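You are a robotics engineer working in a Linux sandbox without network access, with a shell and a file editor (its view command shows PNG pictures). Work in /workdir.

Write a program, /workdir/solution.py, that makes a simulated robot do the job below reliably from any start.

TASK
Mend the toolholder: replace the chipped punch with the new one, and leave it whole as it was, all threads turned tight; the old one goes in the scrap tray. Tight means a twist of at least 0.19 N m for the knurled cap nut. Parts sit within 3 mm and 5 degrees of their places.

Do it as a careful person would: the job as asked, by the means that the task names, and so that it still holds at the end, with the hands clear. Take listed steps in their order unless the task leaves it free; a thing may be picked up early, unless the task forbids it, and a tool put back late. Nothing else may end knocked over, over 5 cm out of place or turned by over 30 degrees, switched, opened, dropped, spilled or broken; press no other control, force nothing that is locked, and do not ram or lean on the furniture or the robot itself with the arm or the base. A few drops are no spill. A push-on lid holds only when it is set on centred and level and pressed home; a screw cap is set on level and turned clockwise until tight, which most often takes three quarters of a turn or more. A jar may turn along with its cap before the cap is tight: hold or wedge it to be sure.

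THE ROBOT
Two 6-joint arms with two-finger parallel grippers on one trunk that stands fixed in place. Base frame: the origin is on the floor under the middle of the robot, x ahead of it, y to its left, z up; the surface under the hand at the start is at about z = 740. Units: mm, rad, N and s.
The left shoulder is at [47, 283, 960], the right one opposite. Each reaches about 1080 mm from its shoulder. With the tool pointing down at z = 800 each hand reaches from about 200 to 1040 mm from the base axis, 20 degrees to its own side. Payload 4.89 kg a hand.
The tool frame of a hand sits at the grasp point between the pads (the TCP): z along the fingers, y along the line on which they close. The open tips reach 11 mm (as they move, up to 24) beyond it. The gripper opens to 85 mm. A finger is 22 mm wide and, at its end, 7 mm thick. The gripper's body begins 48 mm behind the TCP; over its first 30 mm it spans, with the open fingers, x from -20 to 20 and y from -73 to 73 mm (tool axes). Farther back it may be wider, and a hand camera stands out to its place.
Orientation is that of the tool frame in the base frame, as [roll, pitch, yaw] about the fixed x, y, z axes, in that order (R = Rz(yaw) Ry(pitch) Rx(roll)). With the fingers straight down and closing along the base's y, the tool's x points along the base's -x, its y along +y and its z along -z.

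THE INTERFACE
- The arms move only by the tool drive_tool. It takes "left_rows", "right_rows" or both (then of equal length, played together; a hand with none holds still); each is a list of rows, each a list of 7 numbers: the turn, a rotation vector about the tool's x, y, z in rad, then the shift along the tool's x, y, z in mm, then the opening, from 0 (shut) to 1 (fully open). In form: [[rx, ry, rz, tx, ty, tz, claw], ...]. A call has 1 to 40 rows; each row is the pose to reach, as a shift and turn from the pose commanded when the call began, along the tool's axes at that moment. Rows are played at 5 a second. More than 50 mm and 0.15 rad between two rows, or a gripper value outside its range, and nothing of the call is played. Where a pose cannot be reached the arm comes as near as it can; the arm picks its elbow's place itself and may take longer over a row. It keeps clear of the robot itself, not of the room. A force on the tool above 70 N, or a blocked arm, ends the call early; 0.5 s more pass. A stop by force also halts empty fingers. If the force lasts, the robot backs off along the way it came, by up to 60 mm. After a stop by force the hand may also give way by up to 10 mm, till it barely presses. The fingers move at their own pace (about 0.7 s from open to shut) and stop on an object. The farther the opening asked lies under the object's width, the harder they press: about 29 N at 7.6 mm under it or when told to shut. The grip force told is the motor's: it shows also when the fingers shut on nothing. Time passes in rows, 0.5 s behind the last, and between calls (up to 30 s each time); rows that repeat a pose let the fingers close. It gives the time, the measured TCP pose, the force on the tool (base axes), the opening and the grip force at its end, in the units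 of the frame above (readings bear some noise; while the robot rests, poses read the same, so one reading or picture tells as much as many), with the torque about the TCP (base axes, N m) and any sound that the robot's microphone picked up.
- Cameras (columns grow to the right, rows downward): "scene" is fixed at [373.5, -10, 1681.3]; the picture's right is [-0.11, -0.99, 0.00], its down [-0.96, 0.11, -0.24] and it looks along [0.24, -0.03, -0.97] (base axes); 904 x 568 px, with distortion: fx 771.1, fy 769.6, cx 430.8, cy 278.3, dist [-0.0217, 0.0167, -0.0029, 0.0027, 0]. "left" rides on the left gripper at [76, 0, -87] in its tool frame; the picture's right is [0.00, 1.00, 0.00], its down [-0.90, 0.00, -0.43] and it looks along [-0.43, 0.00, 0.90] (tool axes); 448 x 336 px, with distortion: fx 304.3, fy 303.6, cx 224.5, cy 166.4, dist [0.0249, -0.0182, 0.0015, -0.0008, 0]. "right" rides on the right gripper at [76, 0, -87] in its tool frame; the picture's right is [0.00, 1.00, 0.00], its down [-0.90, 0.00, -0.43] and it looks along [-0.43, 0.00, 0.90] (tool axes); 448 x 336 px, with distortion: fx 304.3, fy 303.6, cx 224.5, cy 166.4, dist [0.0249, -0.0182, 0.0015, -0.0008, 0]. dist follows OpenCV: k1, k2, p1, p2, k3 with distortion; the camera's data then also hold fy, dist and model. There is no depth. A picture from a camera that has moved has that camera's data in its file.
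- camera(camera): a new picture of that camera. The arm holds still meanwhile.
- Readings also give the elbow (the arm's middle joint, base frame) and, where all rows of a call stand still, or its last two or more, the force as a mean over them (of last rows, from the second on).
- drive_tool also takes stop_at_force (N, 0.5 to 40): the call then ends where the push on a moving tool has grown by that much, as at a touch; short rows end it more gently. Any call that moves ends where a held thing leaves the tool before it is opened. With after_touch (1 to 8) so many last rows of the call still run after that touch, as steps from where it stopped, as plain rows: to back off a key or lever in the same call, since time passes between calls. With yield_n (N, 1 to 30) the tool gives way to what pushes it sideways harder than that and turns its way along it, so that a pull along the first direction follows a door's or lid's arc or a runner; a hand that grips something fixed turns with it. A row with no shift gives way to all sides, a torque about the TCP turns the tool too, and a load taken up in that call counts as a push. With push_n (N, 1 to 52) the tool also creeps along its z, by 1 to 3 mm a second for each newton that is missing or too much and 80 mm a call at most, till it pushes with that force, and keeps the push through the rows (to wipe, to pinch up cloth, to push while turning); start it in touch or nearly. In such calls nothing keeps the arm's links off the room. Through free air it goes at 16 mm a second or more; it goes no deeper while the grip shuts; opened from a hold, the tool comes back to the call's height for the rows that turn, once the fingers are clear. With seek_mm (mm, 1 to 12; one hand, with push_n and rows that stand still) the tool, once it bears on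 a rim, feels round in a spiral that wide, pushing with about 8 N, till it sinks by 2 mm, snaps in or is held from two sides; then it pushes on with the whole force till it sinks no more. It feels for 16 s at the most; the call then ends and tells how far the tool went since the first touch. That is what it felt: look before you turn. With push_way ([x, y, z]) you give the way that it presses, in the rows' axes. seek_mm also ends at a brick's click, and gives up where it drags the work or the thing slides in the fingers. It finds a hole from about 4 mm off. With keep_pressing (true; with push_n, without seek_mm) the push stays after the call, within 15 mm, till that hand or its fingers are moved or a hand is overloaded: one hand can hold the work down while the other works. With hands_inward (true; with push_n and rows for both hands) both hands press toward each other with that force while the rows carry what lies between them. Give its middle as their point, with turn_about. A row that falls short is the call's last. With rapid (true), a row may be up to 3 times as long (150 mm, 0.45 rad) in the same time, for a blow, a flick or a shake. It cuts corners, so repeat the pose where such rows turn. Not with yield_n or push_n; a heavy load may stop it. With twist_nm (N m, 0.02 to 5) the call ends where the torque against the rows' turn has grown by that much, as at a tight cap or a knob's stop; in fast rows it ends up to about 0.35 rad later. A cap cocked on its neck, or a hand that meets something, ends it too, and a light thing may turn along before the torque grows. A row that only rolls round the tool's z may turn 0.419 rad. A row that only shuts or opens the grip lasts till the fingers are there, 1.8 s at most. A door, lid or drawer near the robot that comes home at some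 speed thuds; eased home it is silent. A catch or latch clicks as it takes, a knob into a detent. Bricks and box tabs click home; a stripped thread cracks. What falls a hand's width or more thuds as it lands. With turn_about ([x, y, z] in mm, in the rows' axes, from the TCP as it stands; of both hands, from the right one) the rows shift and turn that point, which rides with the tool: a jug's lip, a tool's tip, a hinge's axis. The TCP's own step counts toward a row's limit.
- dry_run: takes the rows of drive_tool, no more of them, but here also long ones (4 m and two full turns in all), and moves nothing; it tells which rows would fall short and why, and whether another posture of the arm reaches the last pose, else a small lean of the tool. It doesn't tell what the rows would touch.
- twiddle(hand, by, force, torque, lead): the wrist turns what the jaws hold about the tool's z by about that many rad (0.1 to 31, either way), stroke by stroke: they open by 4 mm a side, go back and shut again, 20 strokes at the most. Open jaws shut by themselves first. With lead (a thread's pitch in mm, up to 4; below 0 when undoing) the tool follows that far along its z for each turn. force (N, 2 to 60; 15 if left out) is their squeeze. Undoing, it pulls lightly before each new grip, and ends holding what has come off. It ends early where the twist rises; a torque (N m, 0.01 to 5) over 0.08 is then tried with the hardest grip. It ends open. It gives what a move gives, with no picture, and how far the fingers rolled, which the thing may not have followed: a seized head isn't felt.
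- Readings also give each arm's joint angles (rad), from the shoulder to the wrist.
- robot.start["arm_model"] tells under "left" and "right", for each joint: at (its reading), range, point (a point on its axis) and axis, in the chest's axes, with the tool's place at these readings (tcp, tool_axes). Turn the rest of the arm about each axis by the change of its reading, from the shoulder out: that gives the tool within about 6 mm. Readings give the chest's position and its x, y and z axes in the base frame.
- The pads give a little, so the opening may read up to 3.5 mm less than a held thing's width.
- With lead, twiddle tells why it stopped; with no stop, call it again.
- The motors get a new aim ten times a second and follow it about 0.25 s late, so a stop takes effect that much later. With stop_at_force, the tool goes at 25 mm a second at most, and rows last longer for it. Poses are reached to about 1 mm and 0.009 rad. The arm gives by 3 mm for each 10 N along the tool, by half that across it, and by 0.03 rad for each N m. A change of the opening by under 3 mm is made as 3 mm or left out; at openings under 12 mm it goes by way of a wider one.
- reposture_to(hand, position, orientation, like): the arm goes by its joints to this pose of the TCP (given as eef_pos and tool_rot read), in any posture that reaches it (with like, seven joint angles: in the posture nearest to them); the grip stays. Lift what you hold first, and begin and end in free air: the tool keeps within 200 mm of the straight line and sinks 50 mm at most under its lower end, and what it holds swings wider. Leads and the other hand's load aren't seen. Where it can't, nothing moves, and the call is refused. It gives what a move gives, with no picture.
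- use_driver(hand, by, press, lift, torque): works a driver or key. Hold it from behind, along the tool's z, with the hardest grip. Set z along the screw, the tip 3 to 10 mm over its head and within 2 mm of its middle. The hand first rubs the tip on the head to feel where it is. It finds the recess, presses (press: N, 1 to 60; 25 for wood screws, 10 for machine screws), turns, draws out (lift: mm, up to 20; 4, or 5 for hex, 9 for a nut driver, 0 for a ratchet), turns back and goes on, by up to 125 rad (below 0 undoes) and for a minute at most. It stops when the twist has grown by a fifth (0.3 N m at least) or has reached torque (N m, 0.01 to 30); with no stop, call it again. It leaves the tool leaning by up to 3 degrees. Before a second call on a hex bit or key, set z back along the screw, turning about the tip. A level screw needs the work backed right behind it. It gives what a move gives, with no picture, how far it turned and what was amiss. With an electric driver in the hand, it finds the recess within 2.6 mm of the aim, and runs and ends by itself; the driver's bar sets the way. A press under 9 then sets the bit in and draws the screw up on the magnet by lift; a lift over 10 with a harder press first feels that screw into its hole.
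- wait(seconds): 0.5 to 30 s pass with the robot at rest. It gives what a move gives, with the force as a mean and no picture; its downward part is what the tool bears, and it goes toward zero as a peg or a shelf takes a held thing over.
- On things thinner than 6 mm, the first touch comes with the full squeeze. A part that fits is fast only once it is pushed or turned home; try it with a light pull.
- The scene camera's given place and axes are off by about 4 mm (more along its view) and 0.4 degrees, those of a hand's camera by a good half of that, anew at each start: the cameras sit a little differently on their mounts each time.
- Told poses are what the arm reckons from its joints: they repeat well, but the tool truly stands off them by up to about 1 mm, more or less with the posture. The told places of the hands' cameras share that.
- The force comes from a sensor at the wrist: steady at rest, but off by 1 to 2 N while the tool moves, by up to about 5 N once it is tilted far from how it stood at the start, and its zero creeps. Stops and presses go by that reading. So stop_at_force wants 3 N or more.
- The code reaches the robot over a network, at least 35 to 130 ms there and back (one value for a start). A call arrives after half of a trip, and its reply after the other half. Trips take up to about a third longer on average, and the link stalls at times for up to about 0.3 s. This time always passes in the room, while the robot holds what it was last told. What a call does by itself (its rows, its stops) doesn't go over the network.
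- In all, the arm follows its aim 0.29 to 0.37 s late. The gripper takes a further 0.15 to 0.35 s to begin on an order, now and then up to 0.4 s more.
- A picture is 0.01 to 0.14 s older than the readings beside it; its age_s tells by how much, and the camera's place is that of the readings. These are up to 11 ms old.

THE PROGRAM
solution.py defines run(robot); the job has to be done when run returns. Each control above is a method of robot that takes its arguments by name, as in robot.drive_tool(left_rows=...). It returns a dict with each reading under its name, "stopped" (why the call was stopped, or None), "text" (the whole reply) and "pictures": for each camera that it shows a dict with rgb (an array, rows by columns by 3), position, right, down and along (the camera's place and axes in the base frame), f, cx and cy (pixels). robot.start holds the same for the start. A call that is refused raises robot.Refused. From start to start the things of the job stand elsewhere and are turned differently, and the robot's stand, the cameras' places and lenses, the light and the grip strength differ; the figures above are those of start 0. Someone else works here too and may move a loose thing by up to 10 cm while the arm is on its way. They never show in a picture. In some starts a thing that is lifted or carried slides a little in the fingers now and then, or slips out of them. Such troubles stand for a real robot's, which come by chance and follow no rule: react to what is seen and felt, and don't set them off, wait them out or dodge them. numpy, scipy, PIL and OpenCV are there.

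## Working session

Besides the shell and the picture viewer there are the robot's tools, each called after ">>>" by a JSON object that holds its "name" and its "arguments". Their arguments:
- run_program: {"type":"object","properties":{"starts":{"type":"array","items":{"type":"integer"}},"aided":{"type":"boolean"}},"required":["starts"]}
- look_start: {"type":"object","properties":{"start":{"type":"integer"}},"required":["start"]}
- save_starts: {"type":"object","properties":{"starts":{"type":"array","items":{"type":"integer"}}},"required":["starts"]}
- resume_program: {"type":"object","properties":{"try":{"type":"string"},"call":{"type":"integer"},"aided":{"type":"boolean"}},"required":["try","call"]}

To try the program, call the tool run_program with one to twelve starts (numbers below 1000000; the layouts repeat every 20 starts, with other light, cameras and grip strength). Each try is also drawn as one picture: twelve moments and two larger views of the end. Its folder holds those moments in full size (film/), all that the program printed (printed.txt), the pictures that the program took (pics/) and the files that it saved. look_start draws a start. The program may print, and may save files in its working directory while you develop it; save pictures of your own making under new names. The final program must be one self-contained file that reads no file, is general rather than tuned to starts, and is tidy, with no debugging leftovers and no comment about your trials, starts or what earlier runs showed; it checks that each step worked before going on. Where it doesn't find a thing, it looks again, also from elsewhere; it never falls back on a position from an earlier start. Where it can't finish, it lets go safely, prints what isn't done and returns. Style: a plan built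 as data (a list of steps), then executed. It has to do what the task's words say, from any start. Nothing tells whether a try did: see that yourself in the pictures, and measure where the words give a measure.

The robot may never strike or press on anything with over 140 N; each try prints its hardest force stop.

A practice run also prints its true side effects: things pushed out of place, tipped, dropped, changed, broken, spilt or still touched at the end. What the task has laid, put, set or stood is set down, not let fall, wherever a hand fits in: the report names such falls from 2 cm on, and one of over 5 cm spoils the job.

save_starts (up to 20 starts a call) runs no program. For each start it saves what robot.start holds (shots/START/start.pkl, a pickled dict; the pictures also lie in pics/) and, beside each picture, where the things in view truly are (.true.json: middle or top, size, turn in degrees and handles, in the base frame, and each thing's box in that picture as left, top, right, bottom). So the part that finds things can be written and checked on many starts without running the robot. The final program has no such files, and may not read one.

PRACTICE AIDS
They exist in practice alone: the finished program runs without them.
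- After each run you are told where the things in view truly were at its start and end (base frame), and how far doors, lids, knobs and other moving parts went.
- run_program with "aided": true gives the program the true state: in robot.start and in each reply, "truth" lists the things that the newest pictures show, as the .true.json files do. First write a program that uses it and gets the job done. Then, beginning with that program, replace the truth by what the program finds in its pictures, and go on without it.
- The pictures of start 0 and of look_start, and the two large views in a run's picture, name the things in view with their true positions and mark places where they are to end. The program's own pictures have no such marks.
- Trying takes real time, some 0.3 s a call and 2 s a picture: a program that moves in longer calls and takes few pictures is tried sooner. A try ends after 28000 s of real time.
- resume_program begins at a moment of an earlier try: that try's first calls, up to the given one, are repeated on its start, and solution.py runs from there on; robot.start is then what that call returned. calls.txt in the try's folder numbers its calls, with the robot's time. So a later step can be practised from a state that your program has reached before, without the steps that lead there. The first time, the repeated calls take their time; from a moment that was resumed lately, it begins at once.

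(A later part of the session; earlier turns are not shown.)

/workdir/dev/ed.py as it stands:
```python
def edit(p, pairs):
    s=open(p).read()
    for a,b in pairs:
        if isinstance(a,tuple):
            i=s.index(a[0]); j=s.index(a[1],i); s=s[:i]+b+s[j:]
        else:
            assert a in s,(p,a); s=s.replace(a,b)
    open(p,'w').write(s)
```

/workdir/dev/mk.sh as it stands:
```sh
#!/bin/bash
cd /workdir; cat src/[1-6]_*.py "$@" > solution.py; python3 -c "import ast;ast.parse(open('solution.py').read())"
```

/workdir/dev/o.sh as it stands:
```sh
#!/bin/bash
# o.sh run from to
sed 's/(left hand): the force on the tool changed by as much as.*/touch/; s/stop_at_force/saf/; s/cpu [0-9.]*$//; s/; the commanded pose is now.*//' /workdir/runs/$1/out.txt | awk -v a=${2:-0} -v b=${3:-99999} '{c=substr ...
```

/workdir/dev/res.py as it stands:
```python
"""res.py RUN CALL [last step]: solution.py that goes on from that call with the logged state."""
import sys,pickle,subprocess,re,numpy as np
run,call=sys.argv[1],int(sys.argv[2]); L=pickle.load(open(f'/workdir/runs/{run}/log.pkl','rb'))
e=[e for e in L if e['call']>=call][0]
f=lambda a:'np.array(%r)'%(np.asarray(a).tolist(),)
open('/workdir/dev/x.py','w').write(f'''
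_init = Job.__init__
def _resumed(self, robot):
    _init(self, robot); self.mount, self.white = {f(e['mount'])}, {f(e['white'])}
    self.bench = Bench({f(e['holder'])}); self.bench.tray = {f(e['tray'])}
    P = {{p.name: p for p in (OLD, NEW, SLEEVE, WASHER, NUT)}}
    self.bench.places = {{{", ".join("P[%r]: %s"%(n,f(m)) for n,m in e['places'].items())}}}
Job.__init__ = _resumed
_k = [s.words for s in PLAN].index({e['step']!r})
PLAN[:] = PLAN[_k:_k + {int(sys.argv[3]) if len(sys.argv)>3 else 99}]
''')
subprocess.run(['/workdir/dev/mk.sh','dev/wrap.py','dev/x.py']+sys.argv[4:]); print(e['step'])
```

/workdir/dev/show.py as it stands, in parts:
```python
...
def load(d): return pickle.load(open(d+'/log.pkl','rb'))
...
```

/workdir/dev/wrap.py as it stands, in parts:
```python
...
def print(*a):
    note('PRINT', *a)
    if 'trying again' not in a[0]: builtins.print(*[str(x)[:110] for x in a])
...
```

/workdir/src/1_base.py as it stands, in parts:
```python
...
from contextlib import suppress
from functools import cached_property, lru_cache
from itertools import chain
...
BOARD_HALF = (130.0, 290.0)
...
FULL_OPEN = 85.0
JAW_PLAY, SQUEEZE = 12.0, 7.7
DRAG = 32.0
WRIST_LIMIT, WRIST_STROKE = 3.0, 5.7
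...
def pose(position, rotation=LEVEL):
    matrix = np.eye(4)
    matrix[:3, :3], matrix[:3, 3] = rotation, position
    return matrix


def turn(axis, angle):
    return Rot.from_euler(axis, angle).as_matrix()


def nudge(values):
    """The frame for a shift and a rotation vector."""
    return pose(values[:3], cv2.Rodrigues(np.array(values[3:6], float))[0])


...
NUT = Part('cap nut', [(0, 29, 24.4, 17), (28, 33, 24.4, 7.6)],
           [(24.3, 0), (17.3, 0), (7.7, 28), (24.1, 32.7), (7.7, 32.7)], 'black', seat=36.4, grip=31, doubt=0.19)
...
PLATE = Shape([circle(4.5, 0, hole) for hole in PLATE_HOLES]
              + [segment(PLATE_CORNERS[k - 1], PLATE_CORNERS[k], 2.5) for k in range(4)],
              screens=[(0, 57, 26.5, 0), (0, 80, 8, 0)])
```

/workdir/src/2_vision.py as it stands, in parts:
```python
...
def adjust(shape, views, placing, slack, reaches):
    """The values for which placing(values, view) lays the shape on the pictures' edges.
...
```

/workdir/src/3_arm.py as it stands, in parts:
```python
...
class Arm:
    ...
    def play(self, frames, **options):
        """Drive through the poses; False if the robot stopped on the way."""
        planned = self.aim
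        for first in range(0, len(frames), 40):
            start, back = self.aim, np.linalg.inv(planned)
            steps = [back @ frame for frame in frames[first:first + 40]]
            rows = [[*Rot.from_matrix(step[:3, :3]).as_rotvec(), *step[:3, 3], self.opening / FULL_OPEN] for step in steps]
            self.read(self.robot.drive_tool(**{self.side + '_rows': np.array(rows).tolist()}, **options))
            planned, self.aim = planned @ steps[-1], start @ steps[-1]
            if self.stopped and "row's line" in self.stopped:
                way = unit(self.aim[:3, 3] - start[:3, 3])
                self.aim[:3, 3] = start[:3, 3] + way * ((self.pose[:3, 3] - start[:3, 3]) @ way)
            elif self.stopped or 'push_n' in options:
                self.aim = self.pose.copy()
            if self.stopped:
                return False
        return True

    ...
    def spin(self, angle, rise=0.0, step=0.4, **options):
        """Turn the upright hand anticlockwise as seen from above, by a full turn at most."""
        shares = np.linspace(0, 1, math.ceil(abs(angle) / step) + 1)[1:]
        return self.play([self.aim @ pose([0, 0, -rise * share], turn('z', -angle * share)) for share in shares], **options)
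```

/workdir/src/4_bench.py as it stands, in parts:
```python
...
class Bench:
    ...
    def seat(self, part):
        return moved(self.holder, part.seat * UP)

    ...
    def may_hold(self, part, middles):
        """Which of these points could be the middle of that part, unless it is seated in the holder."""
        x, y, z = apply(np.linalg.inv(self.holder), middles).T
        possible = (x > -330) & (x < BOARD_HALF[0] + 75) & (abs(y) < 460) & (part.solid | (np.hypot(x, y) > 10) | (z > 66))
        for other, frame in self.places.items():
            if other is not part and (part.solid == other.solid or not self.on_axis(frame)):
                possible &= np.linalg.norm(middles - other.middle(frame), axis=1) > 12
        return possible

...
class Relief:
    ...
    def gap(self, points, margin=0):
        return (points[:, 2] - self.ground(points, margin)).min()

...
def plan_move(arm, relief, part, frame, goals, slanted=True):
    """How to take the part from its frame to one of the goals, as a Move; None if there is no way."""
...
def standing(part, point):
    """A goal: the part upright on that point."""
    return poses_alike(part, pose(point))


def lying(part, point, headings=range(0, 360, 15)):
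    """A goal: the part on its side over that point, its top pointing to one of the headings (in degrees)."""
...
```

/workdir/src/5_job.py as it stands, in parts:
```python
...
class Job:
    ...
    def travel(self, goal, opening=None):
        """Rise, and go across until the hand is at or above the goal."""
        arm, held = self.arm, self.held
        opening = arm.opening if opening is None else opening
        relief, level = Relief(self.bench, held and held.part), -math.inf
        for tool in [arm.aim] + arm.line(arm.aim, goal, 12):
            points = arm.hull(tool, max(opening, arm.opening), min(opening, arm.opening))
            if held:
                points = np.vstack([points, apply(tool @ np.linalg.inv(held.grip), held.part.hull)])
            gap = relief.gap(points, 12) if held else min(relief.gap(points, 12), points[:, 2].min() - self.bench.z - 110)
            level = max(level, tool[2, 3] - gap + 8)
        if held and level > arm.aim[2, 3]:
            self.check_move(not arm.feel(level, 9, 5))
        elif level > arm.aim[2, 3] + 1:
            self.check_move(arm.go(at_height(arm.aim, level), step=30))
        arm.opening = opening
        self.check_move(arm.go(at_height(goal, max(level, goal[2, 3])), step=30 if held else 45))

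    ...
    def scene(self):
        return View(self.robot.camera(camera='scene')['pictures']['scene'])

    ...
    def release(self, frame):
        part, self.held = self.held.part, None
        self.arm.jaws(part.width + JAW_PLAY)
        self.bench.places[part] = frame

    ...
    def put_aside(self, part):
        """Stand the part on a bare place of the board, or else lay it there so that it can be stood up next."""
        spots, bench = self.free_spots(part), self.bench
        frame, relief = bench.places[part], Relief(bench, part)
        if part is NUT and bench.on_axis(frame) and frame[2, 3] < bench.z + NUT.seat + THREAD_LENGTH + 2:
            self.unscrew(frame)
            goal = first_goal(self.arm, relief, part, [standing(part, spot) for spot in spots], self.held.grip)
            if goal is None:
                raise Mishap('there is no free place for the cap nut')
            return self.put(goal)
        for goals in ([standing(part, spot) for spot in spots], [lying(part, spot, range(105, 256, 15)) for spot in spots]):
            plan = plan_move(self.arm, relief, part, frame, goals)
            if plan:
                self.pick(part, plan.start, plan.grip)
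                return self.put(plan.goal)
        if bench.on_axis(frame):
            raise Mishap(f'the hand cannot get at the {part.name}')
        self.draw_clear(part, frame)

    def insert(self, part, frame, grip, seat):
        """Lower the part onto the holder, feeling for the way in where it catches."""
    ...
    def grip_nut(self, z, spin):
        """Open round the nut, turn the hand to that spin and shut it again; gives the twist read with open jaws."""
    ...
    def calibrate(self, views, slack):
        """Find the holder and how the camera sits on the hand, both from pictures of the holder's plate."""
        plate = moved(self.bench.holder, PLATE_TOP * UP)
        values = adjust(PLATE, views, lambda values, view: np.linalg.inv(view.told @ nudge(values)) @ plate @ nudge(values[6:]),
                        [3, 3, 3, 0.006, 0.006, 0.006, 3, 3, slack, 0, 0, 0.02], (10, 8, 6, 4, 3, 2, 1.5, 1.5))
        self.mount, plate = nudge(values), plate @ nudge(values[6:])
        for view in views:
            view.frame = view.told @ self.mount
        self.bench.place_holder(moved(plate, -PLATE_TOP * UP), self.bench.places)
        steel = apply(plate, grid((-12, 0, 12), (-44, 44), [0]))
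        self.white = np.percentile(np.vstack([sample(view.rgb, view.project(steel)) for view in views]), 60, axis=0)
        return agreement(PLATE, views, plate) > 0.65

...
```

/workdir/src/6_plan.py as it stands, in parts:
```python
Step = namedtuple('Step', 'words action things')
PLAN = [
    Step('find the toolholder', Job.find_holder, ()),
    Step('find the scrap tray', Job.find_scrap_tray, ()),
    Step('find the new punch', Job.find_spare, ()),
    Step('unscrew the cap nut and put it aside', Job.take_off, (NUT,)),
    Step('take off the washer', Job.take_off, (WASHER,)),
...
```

View /workdir/runs/018_start23/film.png

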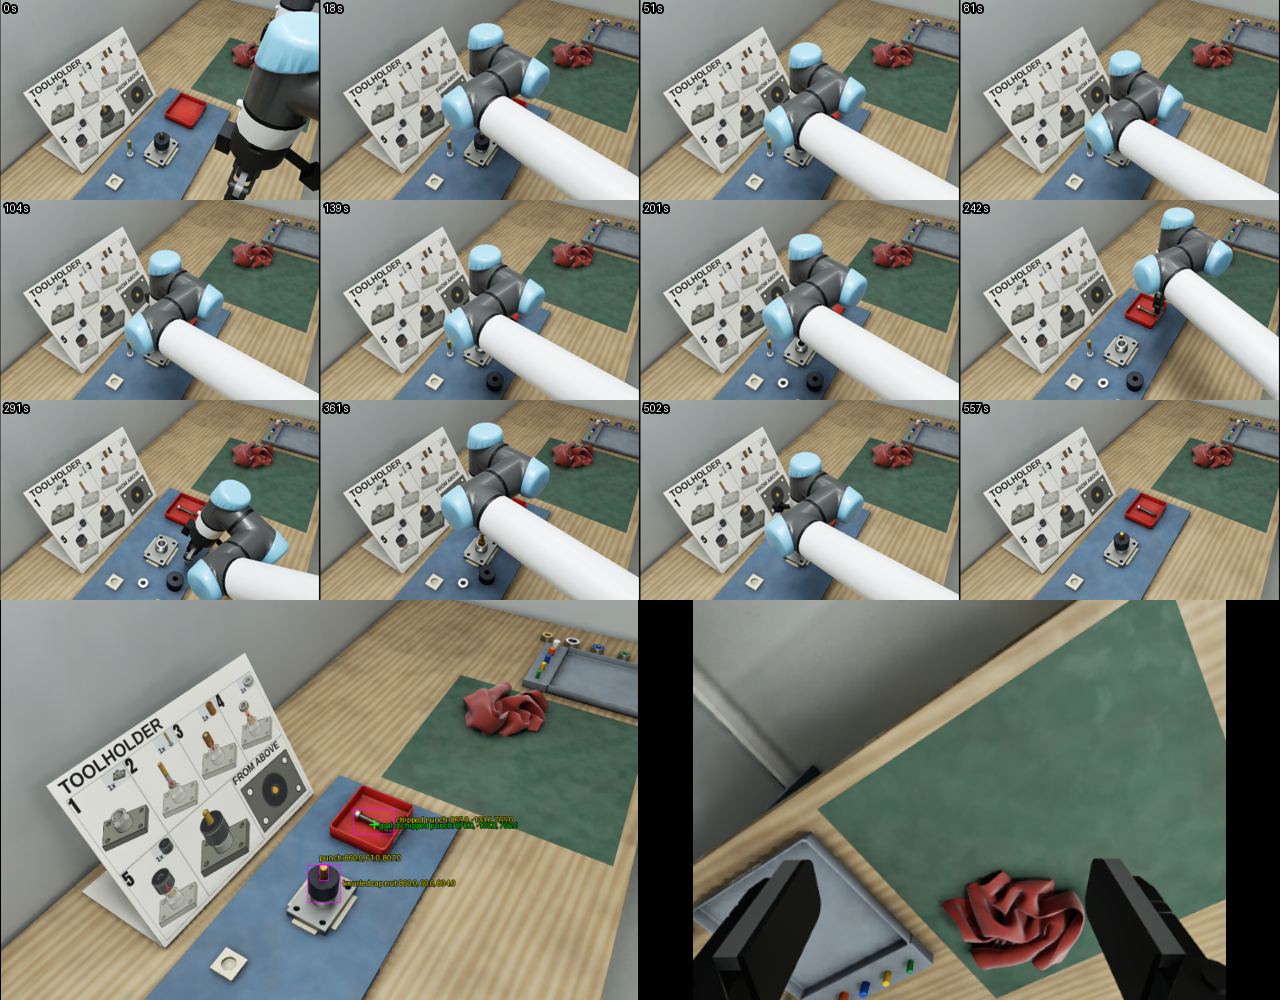

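```bash
cd /workdir && dev/o.sh 018_start15 124 156; dev/o.sh 018_start14 197 222; for s in 15 16 17 19 23; do dev/o.sh 018_start$s | grep -B3 twist_home; done
```

```text
[124 273]    drive 12 {'saf': 4} [661.0, 60.6, 868.2] F [-0.1, 0.4, 1.0] tw 0.01 w 0.0 stopped in row 12 touch
[124 273] gauge 0 92 -> 92.00  
[124 273] == put the sleeve back
[129 280] candidates sleeve 2 -> ((0.72, [570.3 -12.5 752.8] t0))
[129 280] recognise sleeve 2 -> (0.62, [570.3 -12.8 752.6] t0)
[129 280] inspect sleeve [569.7 -12.6 752.4] t0 -> [570.3 -12.8 752.4] t0 TRUE [569.0, -13.0, 767.0] t0 err [1.3 0.2 0.4] 
[132 288]    drive 20 {'saf': 6} [570.3, -13.2, 796.6] F [0.1, 0.5, 0.1] tw 0.0 w 33.2  
[133 290]    drive 1 {} [570.3, -13.2, 796.6] F [0.0, 0.5, 0.2] tw 0.0 w 13.2  
[134 291]    drive 1 {} [570.3, -13.2, 796.6] F [0.0, 0.4, -0.3] tw -0.01 w 33.2  
[134 291] PRINT put the sleeve back: the jaws did not close on the sleeve; trying again
[140 299] candidates sleeve 2 -> ((0.75, [643.5 -45.8 752.4] t0))
[140 299] recognise sleeve 2 -> (0.68, [643.6 -45.5 752.5] t0)
[144 306] candidates sleeve 2 -> ((0.64, [643.4 -46.  751.6] t2))
[144 306] recognise sleeve 2 -> (0.54, [643.2 -45.4 752.9] t0)
[144 306] inspect sleeve [570.3 -12.8 752.4] t0 -> [643.2 -45.4 752.4] t0 TRUE [642.0, -45.0, 767.0] t0 err [ 1.2 -0.4  0.4] 
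[147 315]    drive 20 {'saf': 6} [643.6, -45.3, 796.6] F [0.4, 0.2, -0.1] tw 0.01 w 32.8  
[148 317]    drive 1 {} [643.6, -45.3, 796.7] F [0.4, 0.6, 0.0] tw 0.01 w 21.2  
[148 317] close_on sleeve [643.2 -45.4 752.4] t0 -> None  
[149 322]    drive 21 {'saf': 9} [643.0, -45.1, 896.9] F [0.1, 0.4, -0.8] tw -0.01 w 21.2  
[151 331]    drive 27 {'saf': 6} [660.9, 60.3, 822.7] F [0.2, 0.5, 0.6] tw 0.0 w 21.2 stopped in row 27 touch
[152 332]    drive 1 {} [660.8, 60.3, 822.7] F [0.7, 0.8, 0.5] tw -0.01 w 32.4  
[152 332] insert sleeve [643.2 -45.4 752.4] t0 [ 0.  0. 44.] t180 [660.8  60.5 778.4] t0 -> None  
[155 341]    drive 24 {'saf': 4} [660.5, 60.4, 832.4] F [-0.1, 0.3, 1.2] tw 0.01 w 15.2 stopped in row 24 touch
[155 341] gauge 15 56 -> 55.90  
[155 341] == put the washer back
[197 462]    drive 40 {'push_n': 4, 'twist_nm': 0.15} [659.6, -40.1, 817.8] F [2.9, 6.0, 3.6] tw 0.04 w 48.8  
[198 467]    drive 32 {'push_n': 4, 'twist_nm': 0.15} [659.5, -40.1, 817.3] F [0.6, 0.4, 0.5] tw -0.14 w 48.8 stopped in row 17 (left hand): the torque grew by the amount asked
[199 468]    drive 1 {} [659.5, -40.1, 817.3] F [1.4, -0.7, 0.2] tw 0.14 w 48.8  
[200 468]    drive 1 {} [659.5, -40.0, 817.3] F [-0.3, 0.1, 2.1] tw 0.21 w 48.8  
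[201 469]    drive 1 {} [659.6, -40.0, 817.3] F [1.6, -0.4, -0.1] tw 0.2 w 48.8  
[202 470]    drive 1 {} [659.8, -40.0, 817.3] F [0.7, 0.3, 0.1] tw 0.18 w 48.8  
[203 471]    drive 1 {} [659.9, -39.9, 817.5] F [0.9, 0.2, 0.4] tw 0.24 w 48.8  
[204 472]    drive 1 {} [659.9, -39.8, 817.5] F [-0.8, 0.7, 1.2] tw 0.35 w 48.8  
[205 473]    drive 1 {} [659.9, -39.8, 817.5] F [1.5, -0.7, -0.2] tw 0.38 w 48.8  
[206 474]    drive 1 {} [660.0, -39.8, 817.4] F [-0.2, 0.6, 0.0] tw 0.42 w 48.8  
[206 474] twist_home 0.01 -> True  
[207 475]    drive 1 {} [660.0, -39.8, 817.5] F [0.3, 0.3, -0.3] tw 0.0 w 61.6  
[210 486]    drive 20 {'saf': 4} [659.6, -40.3, 845.2] F [0.0, 0.1, 1.6] tw 0.03 w 15.2 stopped in row 20 touch
[210 486] gauge 15 69.40 -> 69.10  
[210 486] == see that the chipped punch still lies in the tray
[215 493] candidates chipped punch 2 -> ((0.52, [ 704.9 -236.6  767.4] t93), (0.29, [ 604.8 -232.4  765.8] t92))
[215 493] recognise chipped punch 2 -> (0.36, [ 705.2 -236.4  767.1] t94)
[215 493] inspect chipped punch [ 705.2 -235.9  767. ] t94 -> [ 705.2 -236.4  767. ] t94 TRUE [669.0, -236.0, 764.0] t94 err [-0.8 -0.1  0.4] 
[218 496] == take the hand away
[220 502] PRINT The toolholder is mended.
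[223 504]    drive 1 {} [660.9, 60.8, 817.0] F [-2.0, -1.4, 0.7] tw 0.27 w 48.8  
[224 505]    drive 1 {} [660.9, 60.7, 817.0] F [-2.0, -1.3, 0.7] tw 0.38 w 48.8  
[225 506]    drive 1 {} [660.9, 60.7, 817.0] F [0.1, -0.5, 0.2] tw 0.44 w 48.8  
[225 506] twist_home 0.00 -> True  
[204 499]    drive 1 {} [609.6, 60.1, 816.2] F [-2.8, 0.2, 2.9] tw 0.29 w 48.8  
[205 500]    drive 1 {} [609.6, 60.1, 816.2] F [-0.5, -1.9, 2.9] tw 0.35 w 48.8  
[206 501]    drive 1 {} [609.5, 60.0, 816.1] F [-3.2, 0.0, 2.8] tw 0.46 w 48.8  
[206 501] twist_home 0.00 -> True  
[205 479]    drive 1 {} [609.6, 9.2, 817.1] F [0.9, 0.4, -0.1] tw 0.33 w 48.8  
[206 480]    drive 1 {} [609.6, 9.2, 817.1] F [0.7, 0.9, -0.2] tw 0.27 w 48.8  
[207 481]    drive 1 {} [609.6, 9.3, 817.0] F [-0.3, 1.7, 1.1] tw 0.44 w 48.8  
[207 481] twist_home -0.02 -> True  
[219 484]    drive 1 {} [660.6, 110.9, 816.4] F [0.2, -0.3, 1.6] tw 0.31 w 48.4  
[220 485]    drive 1 {} [660.7, 110.9, 816.3] F [-0.1, 0.0, 1.1] tw 0.36 w 48.4  
[221 486]    drive 1 {} [660.7, 111.0, 816.3] F [-0.5, 0.2, 1.8] tw 0.38 w 48.4  
[221 486] twist_home -0.01 -> True  
[244 529]    drive 1 {} [860.2, 60.8, 818.4] F [0.6, -0.3, 1.2] tw 0.25 w 48.9  
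[245 530]    drive 1 {} [860.3, 60.7, 818.5] F [0.2, -0.4, 2.4] tw 0.24 w 48.9  
[246 530]    drive 1 {} [860.4, 60.6, 818.5] F [-1.3, 0.9, 0.9] tw 0.38 w 48.9  
[246 530] twist_home -0.02 -> True  
```

```bash
cd /workdir && cat > dev/brk.py <<'EOF'
def _brk(job):
    arm=job.arm; idle=job.grip_nut(job.bench.z+NUT.seat-0.5,-1.0); out=[]
    for _ in range(30):
        arm.spin(0.015); r=job.robot.wait(seconds=0.5); out.append(round(r['left_ft_torque'][2]-idle,2))
    builtins.print(out); job.release(job.bench.seat(NUT)); return True
PLAN[:] = [Step('brk',_brk,())]
EOF
python3 dev/res.py 018_start14 210 1 dev/brk.py
```

```text
see that the chipped punch still lies in the tray
```

>>> {"name": "resume_program", "arguments": {"try": "018_start14", "call": 210, "aided": true}}

```text
start 14: the program ran to its end; ended at 557 s after 65 calls; force stops 0; side effects: none; picture: runs/019_start14/film.png
truly, at the start (base frame, mm): punch middle [736.0, -102.0, 789.0], turned 27.0 degrees; knurled cap nut middle [660.0, -40.0, 805.0], turned -90.0 degrees; chipped punch middle [660.0, -40.0, 807.0], turned -90.0 degrees; holder scrap top [670.0, -235.0, 756.0], turned -90.0 degrees; toolholder middle [660.0, -40.0, 774.0], turned -90.0 degrees; toolholder board middle [660.0, -40.0, 749.0], turned -90.0 degrees; scrap tray middle [670.0, -235.0, 766.0], turned -90.0 degrees; toolholder leaflet middle [910.0, 4.0, 873.0], turned -91.0 degrees
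truly, at the end (base frame, mm): punch middle [659.0, -41.0, 807.0], turned 28.0 degrees; knurled cap nut middle [659.0, -40.0, 804.0], turned -141.0 degrees; chipped punch middle [669.0, -236.0, 764.0], turned 89.0 degrees; holder scrap top [670.0, -235.0, 756.0], turned -90.0 degrees; toolholder middle [659.0, -40.0, 774.0], turned -89.0 degrees; toolholder board middle [660.0, -40.0, 749.0], turned -90.0 degrees; scrap tray middle [670.0, -235.0, 766.0], turned -90.0 degrees; toolholder leaflet middle [910.0, 4.0, 873.0], turned -91.0 degrees; cloth middle [576.0, -720.0, 761.0], its own corners [[486.0, -805.0, 750.0], [486.0, -699.0, 747.0], [654.0, -714.0, 741.0], [588.0, -823.0, 746.0]], 23% lying open
[-0.23, -0.19, -0.22, -0.08, -0.18, -0.17, -0.16, -0.14, -0.07, -0.1, -0.16, -0.12, -0.1, -0.16, -0.13, -0.13, -0.09, -0.12, -0.11, -0.11, -0.06, -0.01, 0.1, -0.08, -0.09, -0.08, -0.07, -0.04, -0.03, 0.06]
The toolholder is mended.
```

```bash
cd /workdir && cat > dev/brk.py <<'EOF'
def _brk(job):
    arm=job.arm; idle=job.grip_nut(job.bench.z+NUT.seat-0.5,0.0); out=[]
    def yaw():
        r=job.robot.camera(camera='left'); t=[t for t in r['truth'] if t['name'] in('knurled cap nut','toolholder')]
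        return [x.get('turn',x) for x in t]
    builtins.print(yaw(), round(arm.twist-idle,2))
    for way,n in ((-1,24),(1,44)):
        out=[]
        for k in range(n):
            arm.spin(0.03*way); out.append(round(arm.twist-idle,2))
            if k%4==3: out.append(yaw())
        builtins.print(out)
    job.release(job.bench.seat(NUT)); return True
PLAN[:] = [Step('brk',_brk,())]
EOF
python3 dev/res.py 018_start14 210 1 dev/brk.py; python3 -c "
import json,glob
print(json.load(open(sorted(glob.glob('shots/0/pics/*scene.true.json')+glob.glob('shots/0/*scene.true.json'))[0])))" | cut -c1-1500
```

```text
see that the chipped punch still lies in the tray
{'time_s': 0.0, 'things': [{'name': 'punch', 'centre': [629.0, 145.0, 789.0], 'size': [21.0, 21.0, 74.0], 'yaw': 171.0, 'tilt': 0, 'foot_top_z': [752.0, 826.0], 'box': [267, 254, 292, 283]}, {'name': 'knurled cap nut', 'centre': [610.0, 10.0, 805.0], 'size': [49.0, 49.0, 33.0], 'yaw': -90.0, 'tilt': 0, 'foot_top_z': [788.0, 821.0], 'box': [369, 243, 413, 290]}, {'name': 'chipped punch', 'centre': [610.0, 10.0, 807.0], 'size': [21.0, 21.0, 74.0], 'yaw': -90.0, 'tilt': 0, 'foot_top_z': [770.0, 844.0], 'box': [384, 253, 396, 270]}, {'name': 'holder scrap', 'top': [620.0, -185.0, 756.0], 'size': [124.0, 104.0], 'yaw': -90.0}, {'name': 'scrap tray', 'centre': [620.0, -185.0, 766.0], 'size': [130.0, 110.0, 28.0], 'yaw': -90.0, 'tilt': 0, 'foot_top_z': [752.0, 780.0], 'box': [492, 200, 612, 300]}, {'name': 'toolholder', 'centre': [610.0, 10.0, 774.0], 'size': [104.0, 72.0, 44.0], 'yaw': -90.0, 'tilt': 0, 'foot_top_z': [752.0, 796.0], 'box': [348, 243, 438, 311]}, {'name': 'toolholder board', 'centre': [610.0, 10.0, 749.0], 'size': [580.0, 260.0, 19.0], 'yaw': -90.0, 'tilt': 0, 'foot_top_z': [740.0, 759.0], 'box': [156, 158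, 644, 410]}, {'name': 'toolholder leaflet', 'centre': [866.0, -9.0, 873.0], 'size': [420.0, 193.0, 265.0], 'yaw': -89.0, 'tilt': 0, 'foot_top_z': [740.0, 1005.0], 'box': [173, -22, 569, 178]}]}
```

>>> {"name": "resume_program", "arguments": {"try": "018_start14", "call": 210, "aided": true}}

```text
start 14: the program ran to its end; ended at 561 s after 91 calls; force stops 0; side effects: none; picture: runs/020_start14/film.png
truly, at the start (base frame, mm): punch middle [736.0, -102.0, 789.0], turned 27.0 degrees; knurled cap nut middle [660.0, -40.0, 805.0], turned -90.0 degrees; chipped punch middle [660.0, -40.0, 807.0], turned -90.0 degrees; holder scrap top [670.0, -235.0, 756.0], turned -90.0 degrees; toolholder middle [660.0, -40.0, 774.0], turned -90.0 degrees; toolholder board middle [660.0, -40.0, 749.0], turned -90.0 degrees; scrap tray middle [670.0, -235.0, 766.0], turned -90.0 degrees; toolholder leaflet middle [910.0, 4.0, 873.0], turned -91.0 degrees
truly, at the end (base frame, mm): punch middle [659.0, -41.0, 807.0], turned 28.0 degrees; thrust washer middle [659.0, -41.0, 812.0], turned -90.0 degrees; knurled cap nut middle [659.0, -40.0, 805.0], turned -106.0 degrees; chipped punch middle [668.0, -236.0, 764.0], turned 89.0 degrees; holder scrap top [670.0, -235.0, 756.0], turned -90.0 degrees; toolholder middle [659.0, -40.0, 774.0], turned -90.0 degrees; toolholder board middle [660.0, -40.0, 749.0], turned -90.0 degrees; scrap tray middle [670.0, -235.0, 766.0], turned -90.0 degrees; toolholder leaflet middle [910.0, 4.0, 873.0], turned -91.0 degrees; cloth middle [576.0, -720.0, 761.0], its own corners [[486.0, -805.0, 750.0], [486.0, -699.0, 747.0], [654.0, -714.0, 741.0], [588.0, -823.0, 746.0]], 23% lying open
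 'centre': [660.0, -40.0, 804.0], 'size': [49.0, 49.0, 33.0], 'yaw': -156.0, 'tilt': 0, 'foot_top_z': [788.0, 821.0]}, {'name': 'toolholder', 'centre': [660.0, -40.0, 774.0], 'size': [104.0, 72.0, 44.0], 'yaw': -89.0, 'tilt': 0, 'foot_top_z': [752.0, 796.0]}], -0.06, -0.18, -0.14, -0.14, [{'name': 'knurled cap nut', 'centre': [660.0, -40.0, 804.0], 'size': [49.0, 49.0, 33.0], 'yaw': -149.0, 'tilt': 0, 'foot_top_z': [788.0, 821.0]}, {'name': 'toolholder', 'centre': [660.0, -40.0, 774.0], 'size': [104.0, 72.0, 44.0], 'yaw': -89.0, 'tilt': 0, 'foot_top_z': [752.0, 796.0]}], -0.13, -0.09, -0.1, -0.11, [{'name': 'knurled cap nut', 'centre': [660.0, -40.0, 804.0], 'size': [49.0, 49.0, 33.0], 'yaw': -142.0, 'tilt': 0, 'foot_top_z': [788.0, 821.0]}, {'name': 'toolholder', 'centre': [660.0, -40.0, 774.0], 'size': [104.0, 72.0, 44.0], 'yaw': -89.0, 'tilt': 0, 'foot_top_z': [752.0, 796.0]}], -0.09, 0.05, -0.07, -0.07, [{'name': 'knurled cap nut', 'centre': [660.0, -40.0, 804.0], 'size': [49.0, 49.0, 33.0], 'yaw': -135.0, 'tilt': 0, 'foot_top_z': [788.0, 821.0]}, {'name': 'toolholder', 'centre': [660.0, -40.0, 774.0], 'size': [104.0, 72.0, 44.0], 'yaw': -89.0, 'tilt': 0, 'foot_top_z': [752.0, 796.0]}], -0.04, 0.0, 0.02, -0.06, [{'name': 'knurled cap nut', 'centre': [660.0, -40.0, 804.0], 'size': [49.0, 49.0, 33.0], 'yaw': -128.0, 'tilt': 0, 'foot_top_z': [788.0, 821.0]}, {'name': 'toolholder', 'centre': [660.0, -40.0, 774.0], 'size': [104.0, 72.0, 44.0], 'yaw': -89.0, 'tilt': 0, 'foot_top_z': [752.0, 796.0]}], -0.05, -0.01, -0.05, -0.06, [{'name': 'knurled cap nut', 'centre': [660.0, -40.0, 805.0], 'size': [49.0, 49.0, 33.0], 'yaw': -120.0, 'tilt': 0, 'foot_top_z': [788.0, 821.0]}, {'name': 'toolholder', 'centre': [660.0, -40.0, 774.0], 'size': [104.0, 72.0, 44.0], 'yaw': -89.0, 'tilt':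 0, 'foot_top_z': [752.0, 796.0]}], 0.01, -0.05, -0.06, -0.06, [{'name': 'knurled cap nut', 'centre': [660.0, -40.0, 805.0], 'size': [49.0, 49.0, 33.0], 'yaw': -113.0, 'tilt': 0, 'foot_top_z': [788.0, 821.0]}, {'name': 'toolholder', 'centre': [660.0, -40.0, 774.0], 'size': [104.0, 72.0, 44.0], 'yaw': -89.0, 'tilt': 0, 'foot_top_z': [752.0, 796.0]}], -0.05, -0.03, -0.02, -0.05, [{'name': 'knurled cap nut', 'centre': [659.0, -40.0, 805.0], 'size': [49.0, 49.0, 33.0], 'yaw': -106.0, 'tilt': 0, 'foot_top_z': [788.0, 821.0]}, {'name': 'toolholder', 'centre': [659.0, -40.0, 774.0], 'size': [104.0, 72.0, 44.0], 'yaw': -90.0, 'tilt': 0, 'foot_top_z': [752.0, 796.0]}]]
The toolholder is mended.
```

```bash
cd /workdir && sed -E "s/\{'name': '[a-z ]+', 'centre': \[[^]]*\], 'size': \[[^]]*\], 'yaw': ([-0-9.]+), 'tilt': 0, 'foot_top_z': \[[^]]*\]\}/\1/g" runs/020_start14/printed.txt; grep -il "crack" runs/020_start14/*
```

```text
[-167.0, -91.0] 0.0
[0.44, 0.47, 0.61, 0.68, [-172.0, -91.0], 0.71, 0.47, 0.47, 0.37, [-173.0, -91.0], 0.23, 0.28, 0.42, 0.6, [-173.0, -91.0], 0.57, 0.55, 0.43, 0.4, [-174.0, -91.0], 0.39, 0.22, 0.2, 0.25, [-174.0, -91.0], 0.4, 0.64, 0.61, 0.64, [-175.0, -91.0]]
[-0.18, -0.27, -0.32, -0.51, [-173.0, -89.0], -0.48, -0.63, -0.53, -0.59, [-170.0, -89.0], -0.46, -0.32, -0.29, -0.35, [-163.0, -89.0], -0.31, -0.24, -0.15, -0.21, [-156.0, -89.0], -0.06, -0.18, -0.14, -0.14, [-149.0, -89.0], -0.13, -0.09, -0.1, -0.11, [-142.0, -89.0], -0.09, 0.05, -0.07, -0.07, [-135.0, -89.0], -0.04, 0.0, 0.02, -0.06, [-128.0, -89.0], -0.05, -0.01, -0.05, -0.06, [-120.0, -89.0], 0.01, -0.05, -0.06, -0.06, [-113.0, -89.0], -0.05, -0.03, -0.02, -0.05, [-106.0, -90.0]]
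The toolholder is mended.grep: runs/020_start14/film: Is a directory
grep: runs/020_start14/pics: Is a directory
```

```bash
cd /workdir && cat > /tmp/e.py <<'EOF'
import sys; sys.path.insert(0,'dev')
from ed import edit
edit('src/3_arm.py',[
("""            rows = [[*Rot.from_matrix(step[:3, :3]).as_rotvec(), *step[:3, 3], self.opening / FULL_OPEN] for step in steps]
""","""            claw = self.opening / FULL_OPEN
            rows = [[*Rot.from_matrix(step[:3, :3]).as_rotvec(), *step[:3, 3], claw] for step in steps]
"""),
("""        return self.play([self.aim @ pose([0, 0, -rise * share], turn('z', -angle * share)) for share in shares], **options)

""","""        frames = [self.aim @ pose([0, 0, -rise * share], turn('z', -angle * share)) for share in shares]
        return self.play(frames, **options)
"""),
])
edit('src/4_bench.py',[
("""        possible = (x > -330) & (x < BOARD_HALF[0] + 75) & (abs(y) < 460) & (part.solid | (np.hypot(x, y) > 10) | (z > 66))
""","""        possible = (x > -330) & (x < BOARD_HALF[0] + 75) & (abs(y) < 460)
        possible &= part.solid | (np.hypot(x, y) > 10) | (z > 66)
"""),
])
edit('src/5_job.py',[
("""            gap = relief.gap(points, 12) if held else min(relief.gap(points, 12), points[:, 2].min() - self.bench.z - 110)
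            level = max(level, tool[2, 3] - gap + 8)
""","""            else:
                level = max(level, tool[2, 3] - points[:, 2].min() + self.bench.z + TRAVEL_HEIGHT)
            level = max(level, tool[2, 3] - relief.gap(points, 12) + 8)
"""),
("""        for goals in ([standing(part, spot) for spot in spots], [lying(part, spot, range(105, 256, 15)) for spot in spots]):
            plan = plan_move(self.arm, relief, part, frame, goals)
""","""        for way in (standing, partial(lying, headings=range(105, 256, 15))):
            plan = plan_move(self.arm, relief, part, frame, [way(part, spot) for spot in spots])
"""),
("""        values = adjust(PLATE, views, lambda values, view: np.linalg.inv(view.told @ nudge(values)) @ plate @ nudge(values[6:]),
                        [3, 3, 3, 0.006, 0.006, 0.006, 3, 3, slack, 0, 0, 0.02], (10, 8, 6, 4, 3, 2, 1.5, 1.5))
""","""
        def placing(values, view):
            return np.linalg.inv(view.told @ nudge(values)) @ plate @ nudge(values[6:])
        values = adjust(PLATE, views, placing, [3, 3, 3, 0.006, 0.006, 0.006, 3, 3, slack, 0, 0, 0.02],
                        (10, 8, 6, 4, 3, 2, 1.5, 1.5))
"""),
])
edit('src/1_base.py',[("cached_property, lru_cache","cached_property, lru_cache, partial"),("DRAG = 32.0","TRAVEL_HEIGHT, DRAG = 118.0, 32.0")])
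EOF
python3 /tmp/e.py && dev/mk.sh dev/wrap.py && awk 'length>120{print FILENAME": "FNR": "length}' src/*; sed -n 28,50p src/5_job.py
```

```text
            raise Mishap('the arm was stopped: ' + self.arm.stopped)

    def travel(self, goal, opening=None):
        """Rise, and go across until the hand is at or above the goal."""
        arm, held = self.arm, self.held
        opening = arm.opening if opening is None else opening
        relief, level = Relief(self.bench, held and held.part), -math.inf
        for tool in [arm.aim] + arm.line(arm.aim, goal, 12):
            points = arm.hull(tool, max(opening, arm.opening), min(opening, arm.opening))
            if held:
                points = np.vstack([points, apply(tool @ np.linalg.inv(held.grip), held.part.hull)])
            else:
                level = max(level, tool[2, 3] - points[:, 2].min() + self.bench.z + TRAVEL_HEIGHT)
            level = max(level, tool[2, 3] - relief.gap(points, 12) + 8)
        if held and level > arm.aim[2, 3]:
            self.check_move(not arm.feel(level, 9, 5))
        elif level > arm.aim[2, 3] + 1:
            self.check_move(arm.go(at_height(arm.aim, level), step=30))
        arm.opening = opening
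        self.check_move(arm.go(at_height(goal, max(level, goal[2, 3])), step=30 if held else 45))

    def gauge(self, opening, lowest):
        """How high the top of the stack is that the fingertips meet at that opening, round the holder's axis."""
```

>>> {"name": "run_program", "arguments": {"starts": [20,21,22,24,25,26,27,28,29,30,31,38], "aided": true}}

```text
start 20: the program ran to its end; ended at 524 s after 222 calls; force stops 0; side effects: none; picture: runs/021_start20/film.png
truly, at the start (base frame, mm): punch middle [629.0, 145.0, 789.0], turned 171.0 degrees; knurled cap nut middle [610.0, 10.0, 805.0], turned -90.0 degrees; chipped punch middle [610.0, 10.0, 807.0], turned -90.0 degrees; holder scrap top [620.0, -185.0, 756.0], turned -90.0 degrees; scrap tray middle [620.0, -185.0, 766.0], turned -90.0 degrees; toolholder middle [610.0, 10.0, 774.0], turned -90.0 degrees; toolholder board middle [610.0, 10.0, 749.0], turned -90.0 degrees; toolholder leaflet middle [866.0, -9.0, 873.0], turned -89.0 degrees
truly, at the end (base frame, mm): punch middle [610.0, 10.0, 807.0], turned 169.0 degrees; knurled cap nut middle [610.0, 11.0, 804.0], turned -165.0 degrees; chipped punch middle [620.0, -183.0, 765.0], turned 89.0 degrees; holder scrap top [620.0, -185.0, 756.0], turned -90.0 degrees; cloth middle [526.0, -670.0, 761.0], its own corners [[436.0, -755.0, 750.0], [436.0, -649.0, 747.0], [604.0, -664.0, 741.0], [538.0, -773.0, 746.0]], 23% lying open
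The toolholder is mended.

start 21: the program ran to its end; ended at 516 s after 221 calls; force stops 0; side effects: none; picture: runs/021_start21/film.png
truly, at the start (base frame, mm): punch middle [715.0, 131.0, 789.0], turned 31.0 degrees; knurled cap nut middle [660.0, 10.0, 805.0], turned -90.0 degrees; chipped punch middle [660.0, 10.0, 807.0], turned -90.0 degrees; holder scrap top [670.0, -185.0, 756.0], turned -90.0 degrees; scrap tray middle [670.0, -185.0, 766.0], turned -90.0 degrees; toolholder middle [660.0, 10.0, 774.0], turned -90.0 degrees; toolholder board middle [660.0, 10.0, 749.0], turned -90.0 degrees
truly, at the end (base frame, mm): punch middle [660.0, 10.0, 807.0], turned 30.0 degrees; knurled cap nut middle [660.0, 10.0, 804.0], turned 178.0 degrees; chipped punch middle [670.0, -185.0, 765.0], turned 89.0 degrees; holder scrap top [670.0, -185.0, 756.0], turned -90.0 degrees; cloth middle [576.0, -670.0, 761.0], its own corners [[486.0, -755.0, 750.0], [486.0, -649.0, 747.0], [654.0, -665.0, 741.0], [588.0, -773.0, 746.0]], 23% lying open
The toolholder is mended.

start 22: the program ran to its end; ended at 538 s after 235 calls; force stops 0; side effects: none; picture: runs/021_start22/film.png
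truly, at the start (base frame, mm): punch middle [673.0, -165.0, 789.0], turned 19.0 degrees; knurled cap nut middle [610.0, -90.0, 805.0], turned -90.0 degrees; chipped punch middle [610.0, -90.0, 807.0], turned -90.0 degrees; holder scrap top [620.0, -285.0, 756.0], turned -90.0 degrees; scrap tray middle [620.0, -285.0, 766.0], turned -90.0 degrees; toolholder middle [610.0, -90.0, 774.0], turned -90.0 degrees; toolholder board middle [610.0, -90.0, 749.0], turned -90.0 degrees; toolholder leaflet middle [863.0, -166.0, 873.0], turned -91.0 degrees; cloth middle [526.0, -770.0, 761.0], its own corners [[436.0, -855.0, 750.0], [436.0, -749.0, 747.0], [604.0, -765.0, 741.0], [538.0, -873.0, 746.0]], 23% lying open
truly, at the end (base frame, mm): punch middle [610.0, -90.0, 807.0], turned 18.0 degrees; knurled cap nut middle [610.0, -90.0, 804.0], turned -160.0 degrees; chipped punch middle [619.0, -288.0, 765.0], turned 88.0 degrees; holder scrap top [620.0, -285.0, 756.0], turned -90.0 degrees; cloth middle [526.0, -770.0, 761.0], its own corners [[436.0, -855.0, 750.0], [436.0, -749.0, 747.0], [604.0, -765.0, 741.0], [538.0, -873.0, 746.0]], 23% lying open; scrap tray middle [620.0, -285.0, 766.0], turned -90.0 degrees
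The toolholder is mended.

start 24: the program ran to its end; ended at 513 s after 229 calls; force stops 0; side effects: none; picture: runs/021_start24/film.png
truly, at the start (base frame, mm): punch middle [631.0, 234.0, 789.0], turned -125.0 degrees; knurled cap nut middle [660.0, 110.0, 805.0], turned -90.0 degrees; chipped punch middle [660.0, 110.0, 807.0], turned -90.0 degrees; holder scrap top [670.0, -85.0, 756.0], turned -90.0 degrees; scrap tray middle [670.0, -85.0, 766.0], turned -90.0 degrees; toolholder middle [660.0, 110.0, 774.0], turned -90.0 degrees; toolholder board middle [660.0, 110.0, 749.0], turned -90.0 degrees; toolholder leaflet middle [904.0, 133.0, 873.0], turned -90.0 degrees
truly, at the end (base frame, mm): punch middle [660.0, 109.0, 807.0], turned -121.0 degrees; knurled cap nut middle [660.0, 109.0, 804.0], turned 178.0 degrees; chipped punch middle [670.0, -87.0, 765.0], turned 89.0 degrees; holder scrap top [670.0, -85.0, 756.0], turned -90.0 degrees; cloth middle [576.0, -570.0, 761.0], its own corners [[486.0, -655.0, 750.0], [486.0, -549.0, 747.0], [654.0, -565.0, 741.0], [588.0, -673.0, 746.0]], 23% lying open
The toolholder is mended.

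start 25: the program ran to its end; ended at 505 s after 223 calls; force stops 0; side effects: none; picture: runs/021_start25/film.png
truly, at the start (base frame, mm): punch middle [778.0, 183.0, 789.0], turned 158.0 degrees; knurled cap nut middle [660.0, 60.0, 805.0], turned -90.0 degrees; chipped punch middle [660.0, 60.0, 807.0], turned -90.0 degrees; holder scrap top [670.0, -135.0, 756.0], turned -90.0 degrees; scrap tray middle [670.0, -135.0, 766.0], turned -90.0 degrees; toolholder middle [660.0, 60.0, 774.0], turned -90.0 degrees; toolholder board middle [660.0, 60.0, 749.0], turned -90.0 degrees; toolholder leaflet middle [924.0, 139.0, 873.0], turned -89.0 degrees
truly, at the end (base frame, mm): punch middle [660.0, 60.0, 807.0], turned 155.0 degrees; knurled cap nut middle [660.0, 60.0, 804.0], turned 178.0 degrees; chipped punch middle [670.0, -136.0, 764.0], turned 89.0 degrees; holder scrap top [670.0, -135.0, 756.0], turned -90.0 degrees; cloth middle [576.0, -620.0, 761.0], its own corners [[486.0, -705.0, 750.0], [486.0, -599.0, 747.0], [654.0, -615.0, 741.0], [588.0, -723.0, 746.0]], 23% lying open
The toolholder is mended.

start 26: the program ran to its end; ended at 523 s after 219 calls; force stops 0; side effects: none; picture: runs/021_start26/film.png
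truly, at the start (base frame, mm): punch middle [725.0, -50.0, 789.0], turned -1.0 degrees; knurled cap nut middle [660.0, -40.0, 805.0], turned -90.0 degrees; chipped punch middle [660.0, -40.0, 807.0], turned -90.0 degrees; holder scrap top [670.0, -235.0, 756.0], turned -90.0 degrees; scrap tray middle [670.0, -235.0, 766.0], turned -90.0 degrees; toolholder middle [660.0, -40.0, 774.0], turned -90.0 degrees; toolholder board middle [660.0, -40.0, 749.0], turned -90.0 degrees; toolholder leaflet middle [914.0, -49.0, 873.0], turned -88.0 degrees
truly, at the end (base frame, mm): punch middle [660.0, -40.0, 807.0], turned -2.0 degrees; knurled cap nut middle [660.0, -40.0, 804.0], turned -168.0 degrees; chipped punch middle [669.0, -235.0, 764.0], turned 89.0 degrees; holder scrap top [670.0, -235.0, 756.0], turned -90.0 degrees; cloth middle [576.0, -720.0, 761.0], its own corners [[486.0, -805.0, 750.0], [486.0, -699.0, 747.0], [654.0, -715.0, 741.0], [588.0, -823.0, 746.0]], 23% lying open
The toolholder is mended.

start 27: the program ran to its end; ended at 540 s after 234 calls; force stops 0; side effects: none; picture: runs/021_start27/film.png
truly, at the start (base frame, mm): punch middle [729.0, 80.0, 789.0], turned -56.0 degrees; knurled cap nut middle [710.0, -90.0, 805.0], turned -90.0 degrees; chipped punch middle [710.0, -90.0, 807.0], turned -90.0 degrees; holder scrap top [720.0, -285.0, 756.0], turned -90.0 degrees; scrap tray middle [720.0, -285.0, 766.0], turned -90.0 degrees; toolholder middle [710.0, -90.0, 774.0], turned -90.0 degrees; toolholder board middle [710.0, -90.0, 749.0], turned -90.0 degrees
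truly, at the end (base frame, mm): punch middle [710.0, -90.0, 807.0], turned -57.0 degrees; knurled cap nut middle [710.0, -90.0, 804.0], turned -168.0 degrees; chipped punch middle [717.0, -284.0, 765.0], turned 89.0 degrees; holder scrap top [720.0, -285.0, 756.0], turned -90.0 degrees; cloth middle [626.0, -770.0, 761.0], its own corners [[536.0, -855.0, 750.0], [536.0, -749.0, 747.0], [704.0, -764.0, 741.0], [638.0, -873.0, 746.0]], 23% lying open
The toolholder is mended.

start 28: the program ran to its end; ended at 579 s after 254 calls; force stops 0; side effects: none; picture: runs/021_start28/film.png
truly, at the start (base frame, mm): punch middle [694.0, 26.0, 789.0], turned 117.0 degrees; knurled cap nut middle [660.0, 110.0, 805.0], turned -90.0 degrees; chipped punch middle [660.0, 110.0, 807.0], turned -90.0 degrees; holder scrap top [670.0, -85.0, 756.0], turned -90.0 degrees; toolholder middle [660.0, 110.0, 774.0], turned -90.0 degrees; toolholder board middle [660.0, 110.0, 749.0], turned -90.0 degrees; scrap tray middle [670.0, -85.0, 766.0], turned -90.0 degrees; toolholder leaflet middle [923.0, 126.0, 873.0], turned -90.0 degrees
truly, at the end (base frame, mm): punch middle [660.0, 110.0, 807.0], turned 116.0 degrees; knurled cap nut middle [660.0, 110.0, 804.0], turned -2.0 degrees; chipped punch middle [671.0, -85.0, 764.0], turned 89.0 degrees; holder scrap top [670.0, -85.0, 756.0], turned -90.0 degrees; cloth middle [576.0, -570.0, 761.0], its own corners [[486.0, -655.0, 750.0], [486.0, -549.0, 747.0], [654.0, -565.0, 741.0], [588.0, -673.0, 746.0]], 23% lying open
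The toolholder is mended.

start 29: the program ran to its end; ended at 516 s after 223 calls; force stops 0; side effects: none; picture: runs/021_start29/film.png
truly, at the start (base frame, mm): punch middle [732.0, 219.0, 789.0], turned 76.0 degrees; knurled cap nut middle [610.0, 10.0, 805.0], turned -90.0 degrees; chipped punch middle [610.0, 10.0, 807.0], turned -90.0 degrees; holder scrap top [620.0, -185.0, 756.0], turned -90.0 degrees; scrap tray middle [620.0, -185.0, 766.0], turned -90.0 degrees; toolholder leaflet middle [859.0, -58.0, 873.0], turned -90.0 degrees; toolholder middle [610.0, 10.0, 774.0], turned -90.0 degrees; toolholder board middle [610.0, 10.0, 749.0], turned -90.0 degrees
truly, at the end (base frame, mm): punch middle [610.0, 10.0, 807.0], turned 75.0 degrees; knurled cap nut middle [610.0, 10.0, 804.0], turned -165.0 degrees; chipped punch middle [621.0, -184.0, 765.0], turned 89.0 degrees; holder scrap top [620.0, -185.0, 756.0], turned -90.0 degrees; cloth middle [526.0, -670.0, 761.0], its own corners [[436.0, -755.0, 750.0], [436.0, -649.0, 747.0], [604.0, -664.0, 741.0], [538.0, -773.0, 746.0]], 23% lying open
The toolholder is mended.

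start 30: the program ran to its end; ended at 631 s after 276 calls; force stops 0; side effects: none; picture: runs/021_start30/film.png
truly, at the start (base frame, mm): punch middle [609.0, 155.0, 789.0], turned 45.0 degrees; knurled cap nut middle [610.0, 60.0, 805.0], turned -90.0 degrees; chipped punch middle [610.0, 60.0, 807.0], turned -90.0 degrees; holder scrap top [620.0, -135.0, 756.0], turned -90.0 degrees; scrap tray middle [620.0, -135.0, 766.0], turned -90.0 degrees; toolholder middle [610.0, 60.0, 774.0], turned -90.0 degrees; toolholder board middle [610.0, 60.0, 749.0], turned -90.0 degrees; toolholder leaflet middle [865.0, 88.0, 873.0], turned -91.0 degrees
truly, at the end (base frame, mm): punch middle [610.0, 60.0, 807.0], turned 128.0 degrees; knurled cap nut middle [610.0, 60.0, 804.0], turned 179.0 degrees; chipped punch middle [619.0, -130.0, 765.0], turned 88.0 degrees; holder scrap top [620.0, -135.0, 756.0], turned -90.0 degrees; cloth middle [526.0, -620.0, 761.0], its own corners [[436.0, -705.0, 750.0], [436.0, -599.0, 747.0], [604.0, -615.0, 741.0], [538.0, -723.0, 746.0]], 23% lying open
The toolholder is mended.

start 31: the program ran to its end; ended at 510 s after 223 calls; force stops 0; side effects: none; picture: runs/021_start31/film.png
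truly, at the start (base frame, mm): punch middle [755.0, 135.0, 789.0], turned -53.0 degrees; knurled cap nut middle [660.0, 60.0, 805.0], turned -90.0 degrees; chipped punch middle [660.0, 60.0, 807.0], turned -90.0 degrees; holder scrap top [670.0, -135.0, 756.0], turned -90.0 degrees; scrap tray middle [670.0, -135.0, 766.0], turned -90.0 degrees; toolholder middle [660.0, 60.0, 774.0], turned -90.0 degrees; toolholder board middle [660.0, 60.0, 749.0], turned -90.0 degrees
truly, at the end (base frame, mm): punch middle [660.0, 60.0, 807.0], turned -54.0 degrees; knurled cap nut middle [660.0, 60.0, 804.0], turned 179.0 degrees; chipped punch middle [669.0, -134.0, 765.0], turned 89.0 degrees; holder scrap top [670.0, -135.0, 756.0], turned -90.0 degrees; cloth middle [576.0, -620.0, 761.0], its own corners [[486.0, -705.0, 750.0], [486.0, -599.0, 747.0], [654.0, -615.0, 741.0], [588.0, -723.0, 746.0]], 23% lying open
The toolholder is mended.

start 38: the program ran to its end; ended at 529 s after 241 calls; force stops 0; side effects: none; picture: runs/021_start38/film.png
truly, at the start (base frame, mm): punch middle [775.0, 204.0, 771.0], turned -17.0 degrees; knurled cap nut middle [610.0, 10.0, 805.0], turned -90.0 degrees; chipped punch middle [610.0, 10.0, 807.0], turned -90.0 degrees; holder scrap top [620.0, -185.0, 756.0], turned -90.0 degrees; scrap tray middle [620.0, -185.0, 766.0], turned -90.0 degrees; toolholder middle [610.0, 10.0, 774.0], turned -90.0 degrees; toolholder board middle [610.0, 10.0, 749.0], turned -90.0 degrees; toolholder leaflet middle [876.0, 10.0, 873.0], turned -90.0 degrees
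truly, at the end (base frame, mm): punch middle [610.0, 10.0, 807.0], turned -28.0 degrees; knurled cap nut middle [610.0, 10.0, 804.0], turned -163.0 degrees; chipped punch middle [620.0, -180.0, 765.0], turned 88.0 degrees; holder scrap top [620.0, -185.0, 756.0], turned -90.0 degrees; cloth middle [526.0, -670.0, 761.0], its own corners [[436.0, -755.0, 750.0], [436.0, -649.0, 747.0], [604.0, -665.0, 741.0], [538.0, -773.0, 746.0]], 23% lying open
The toolholder is mended.
```

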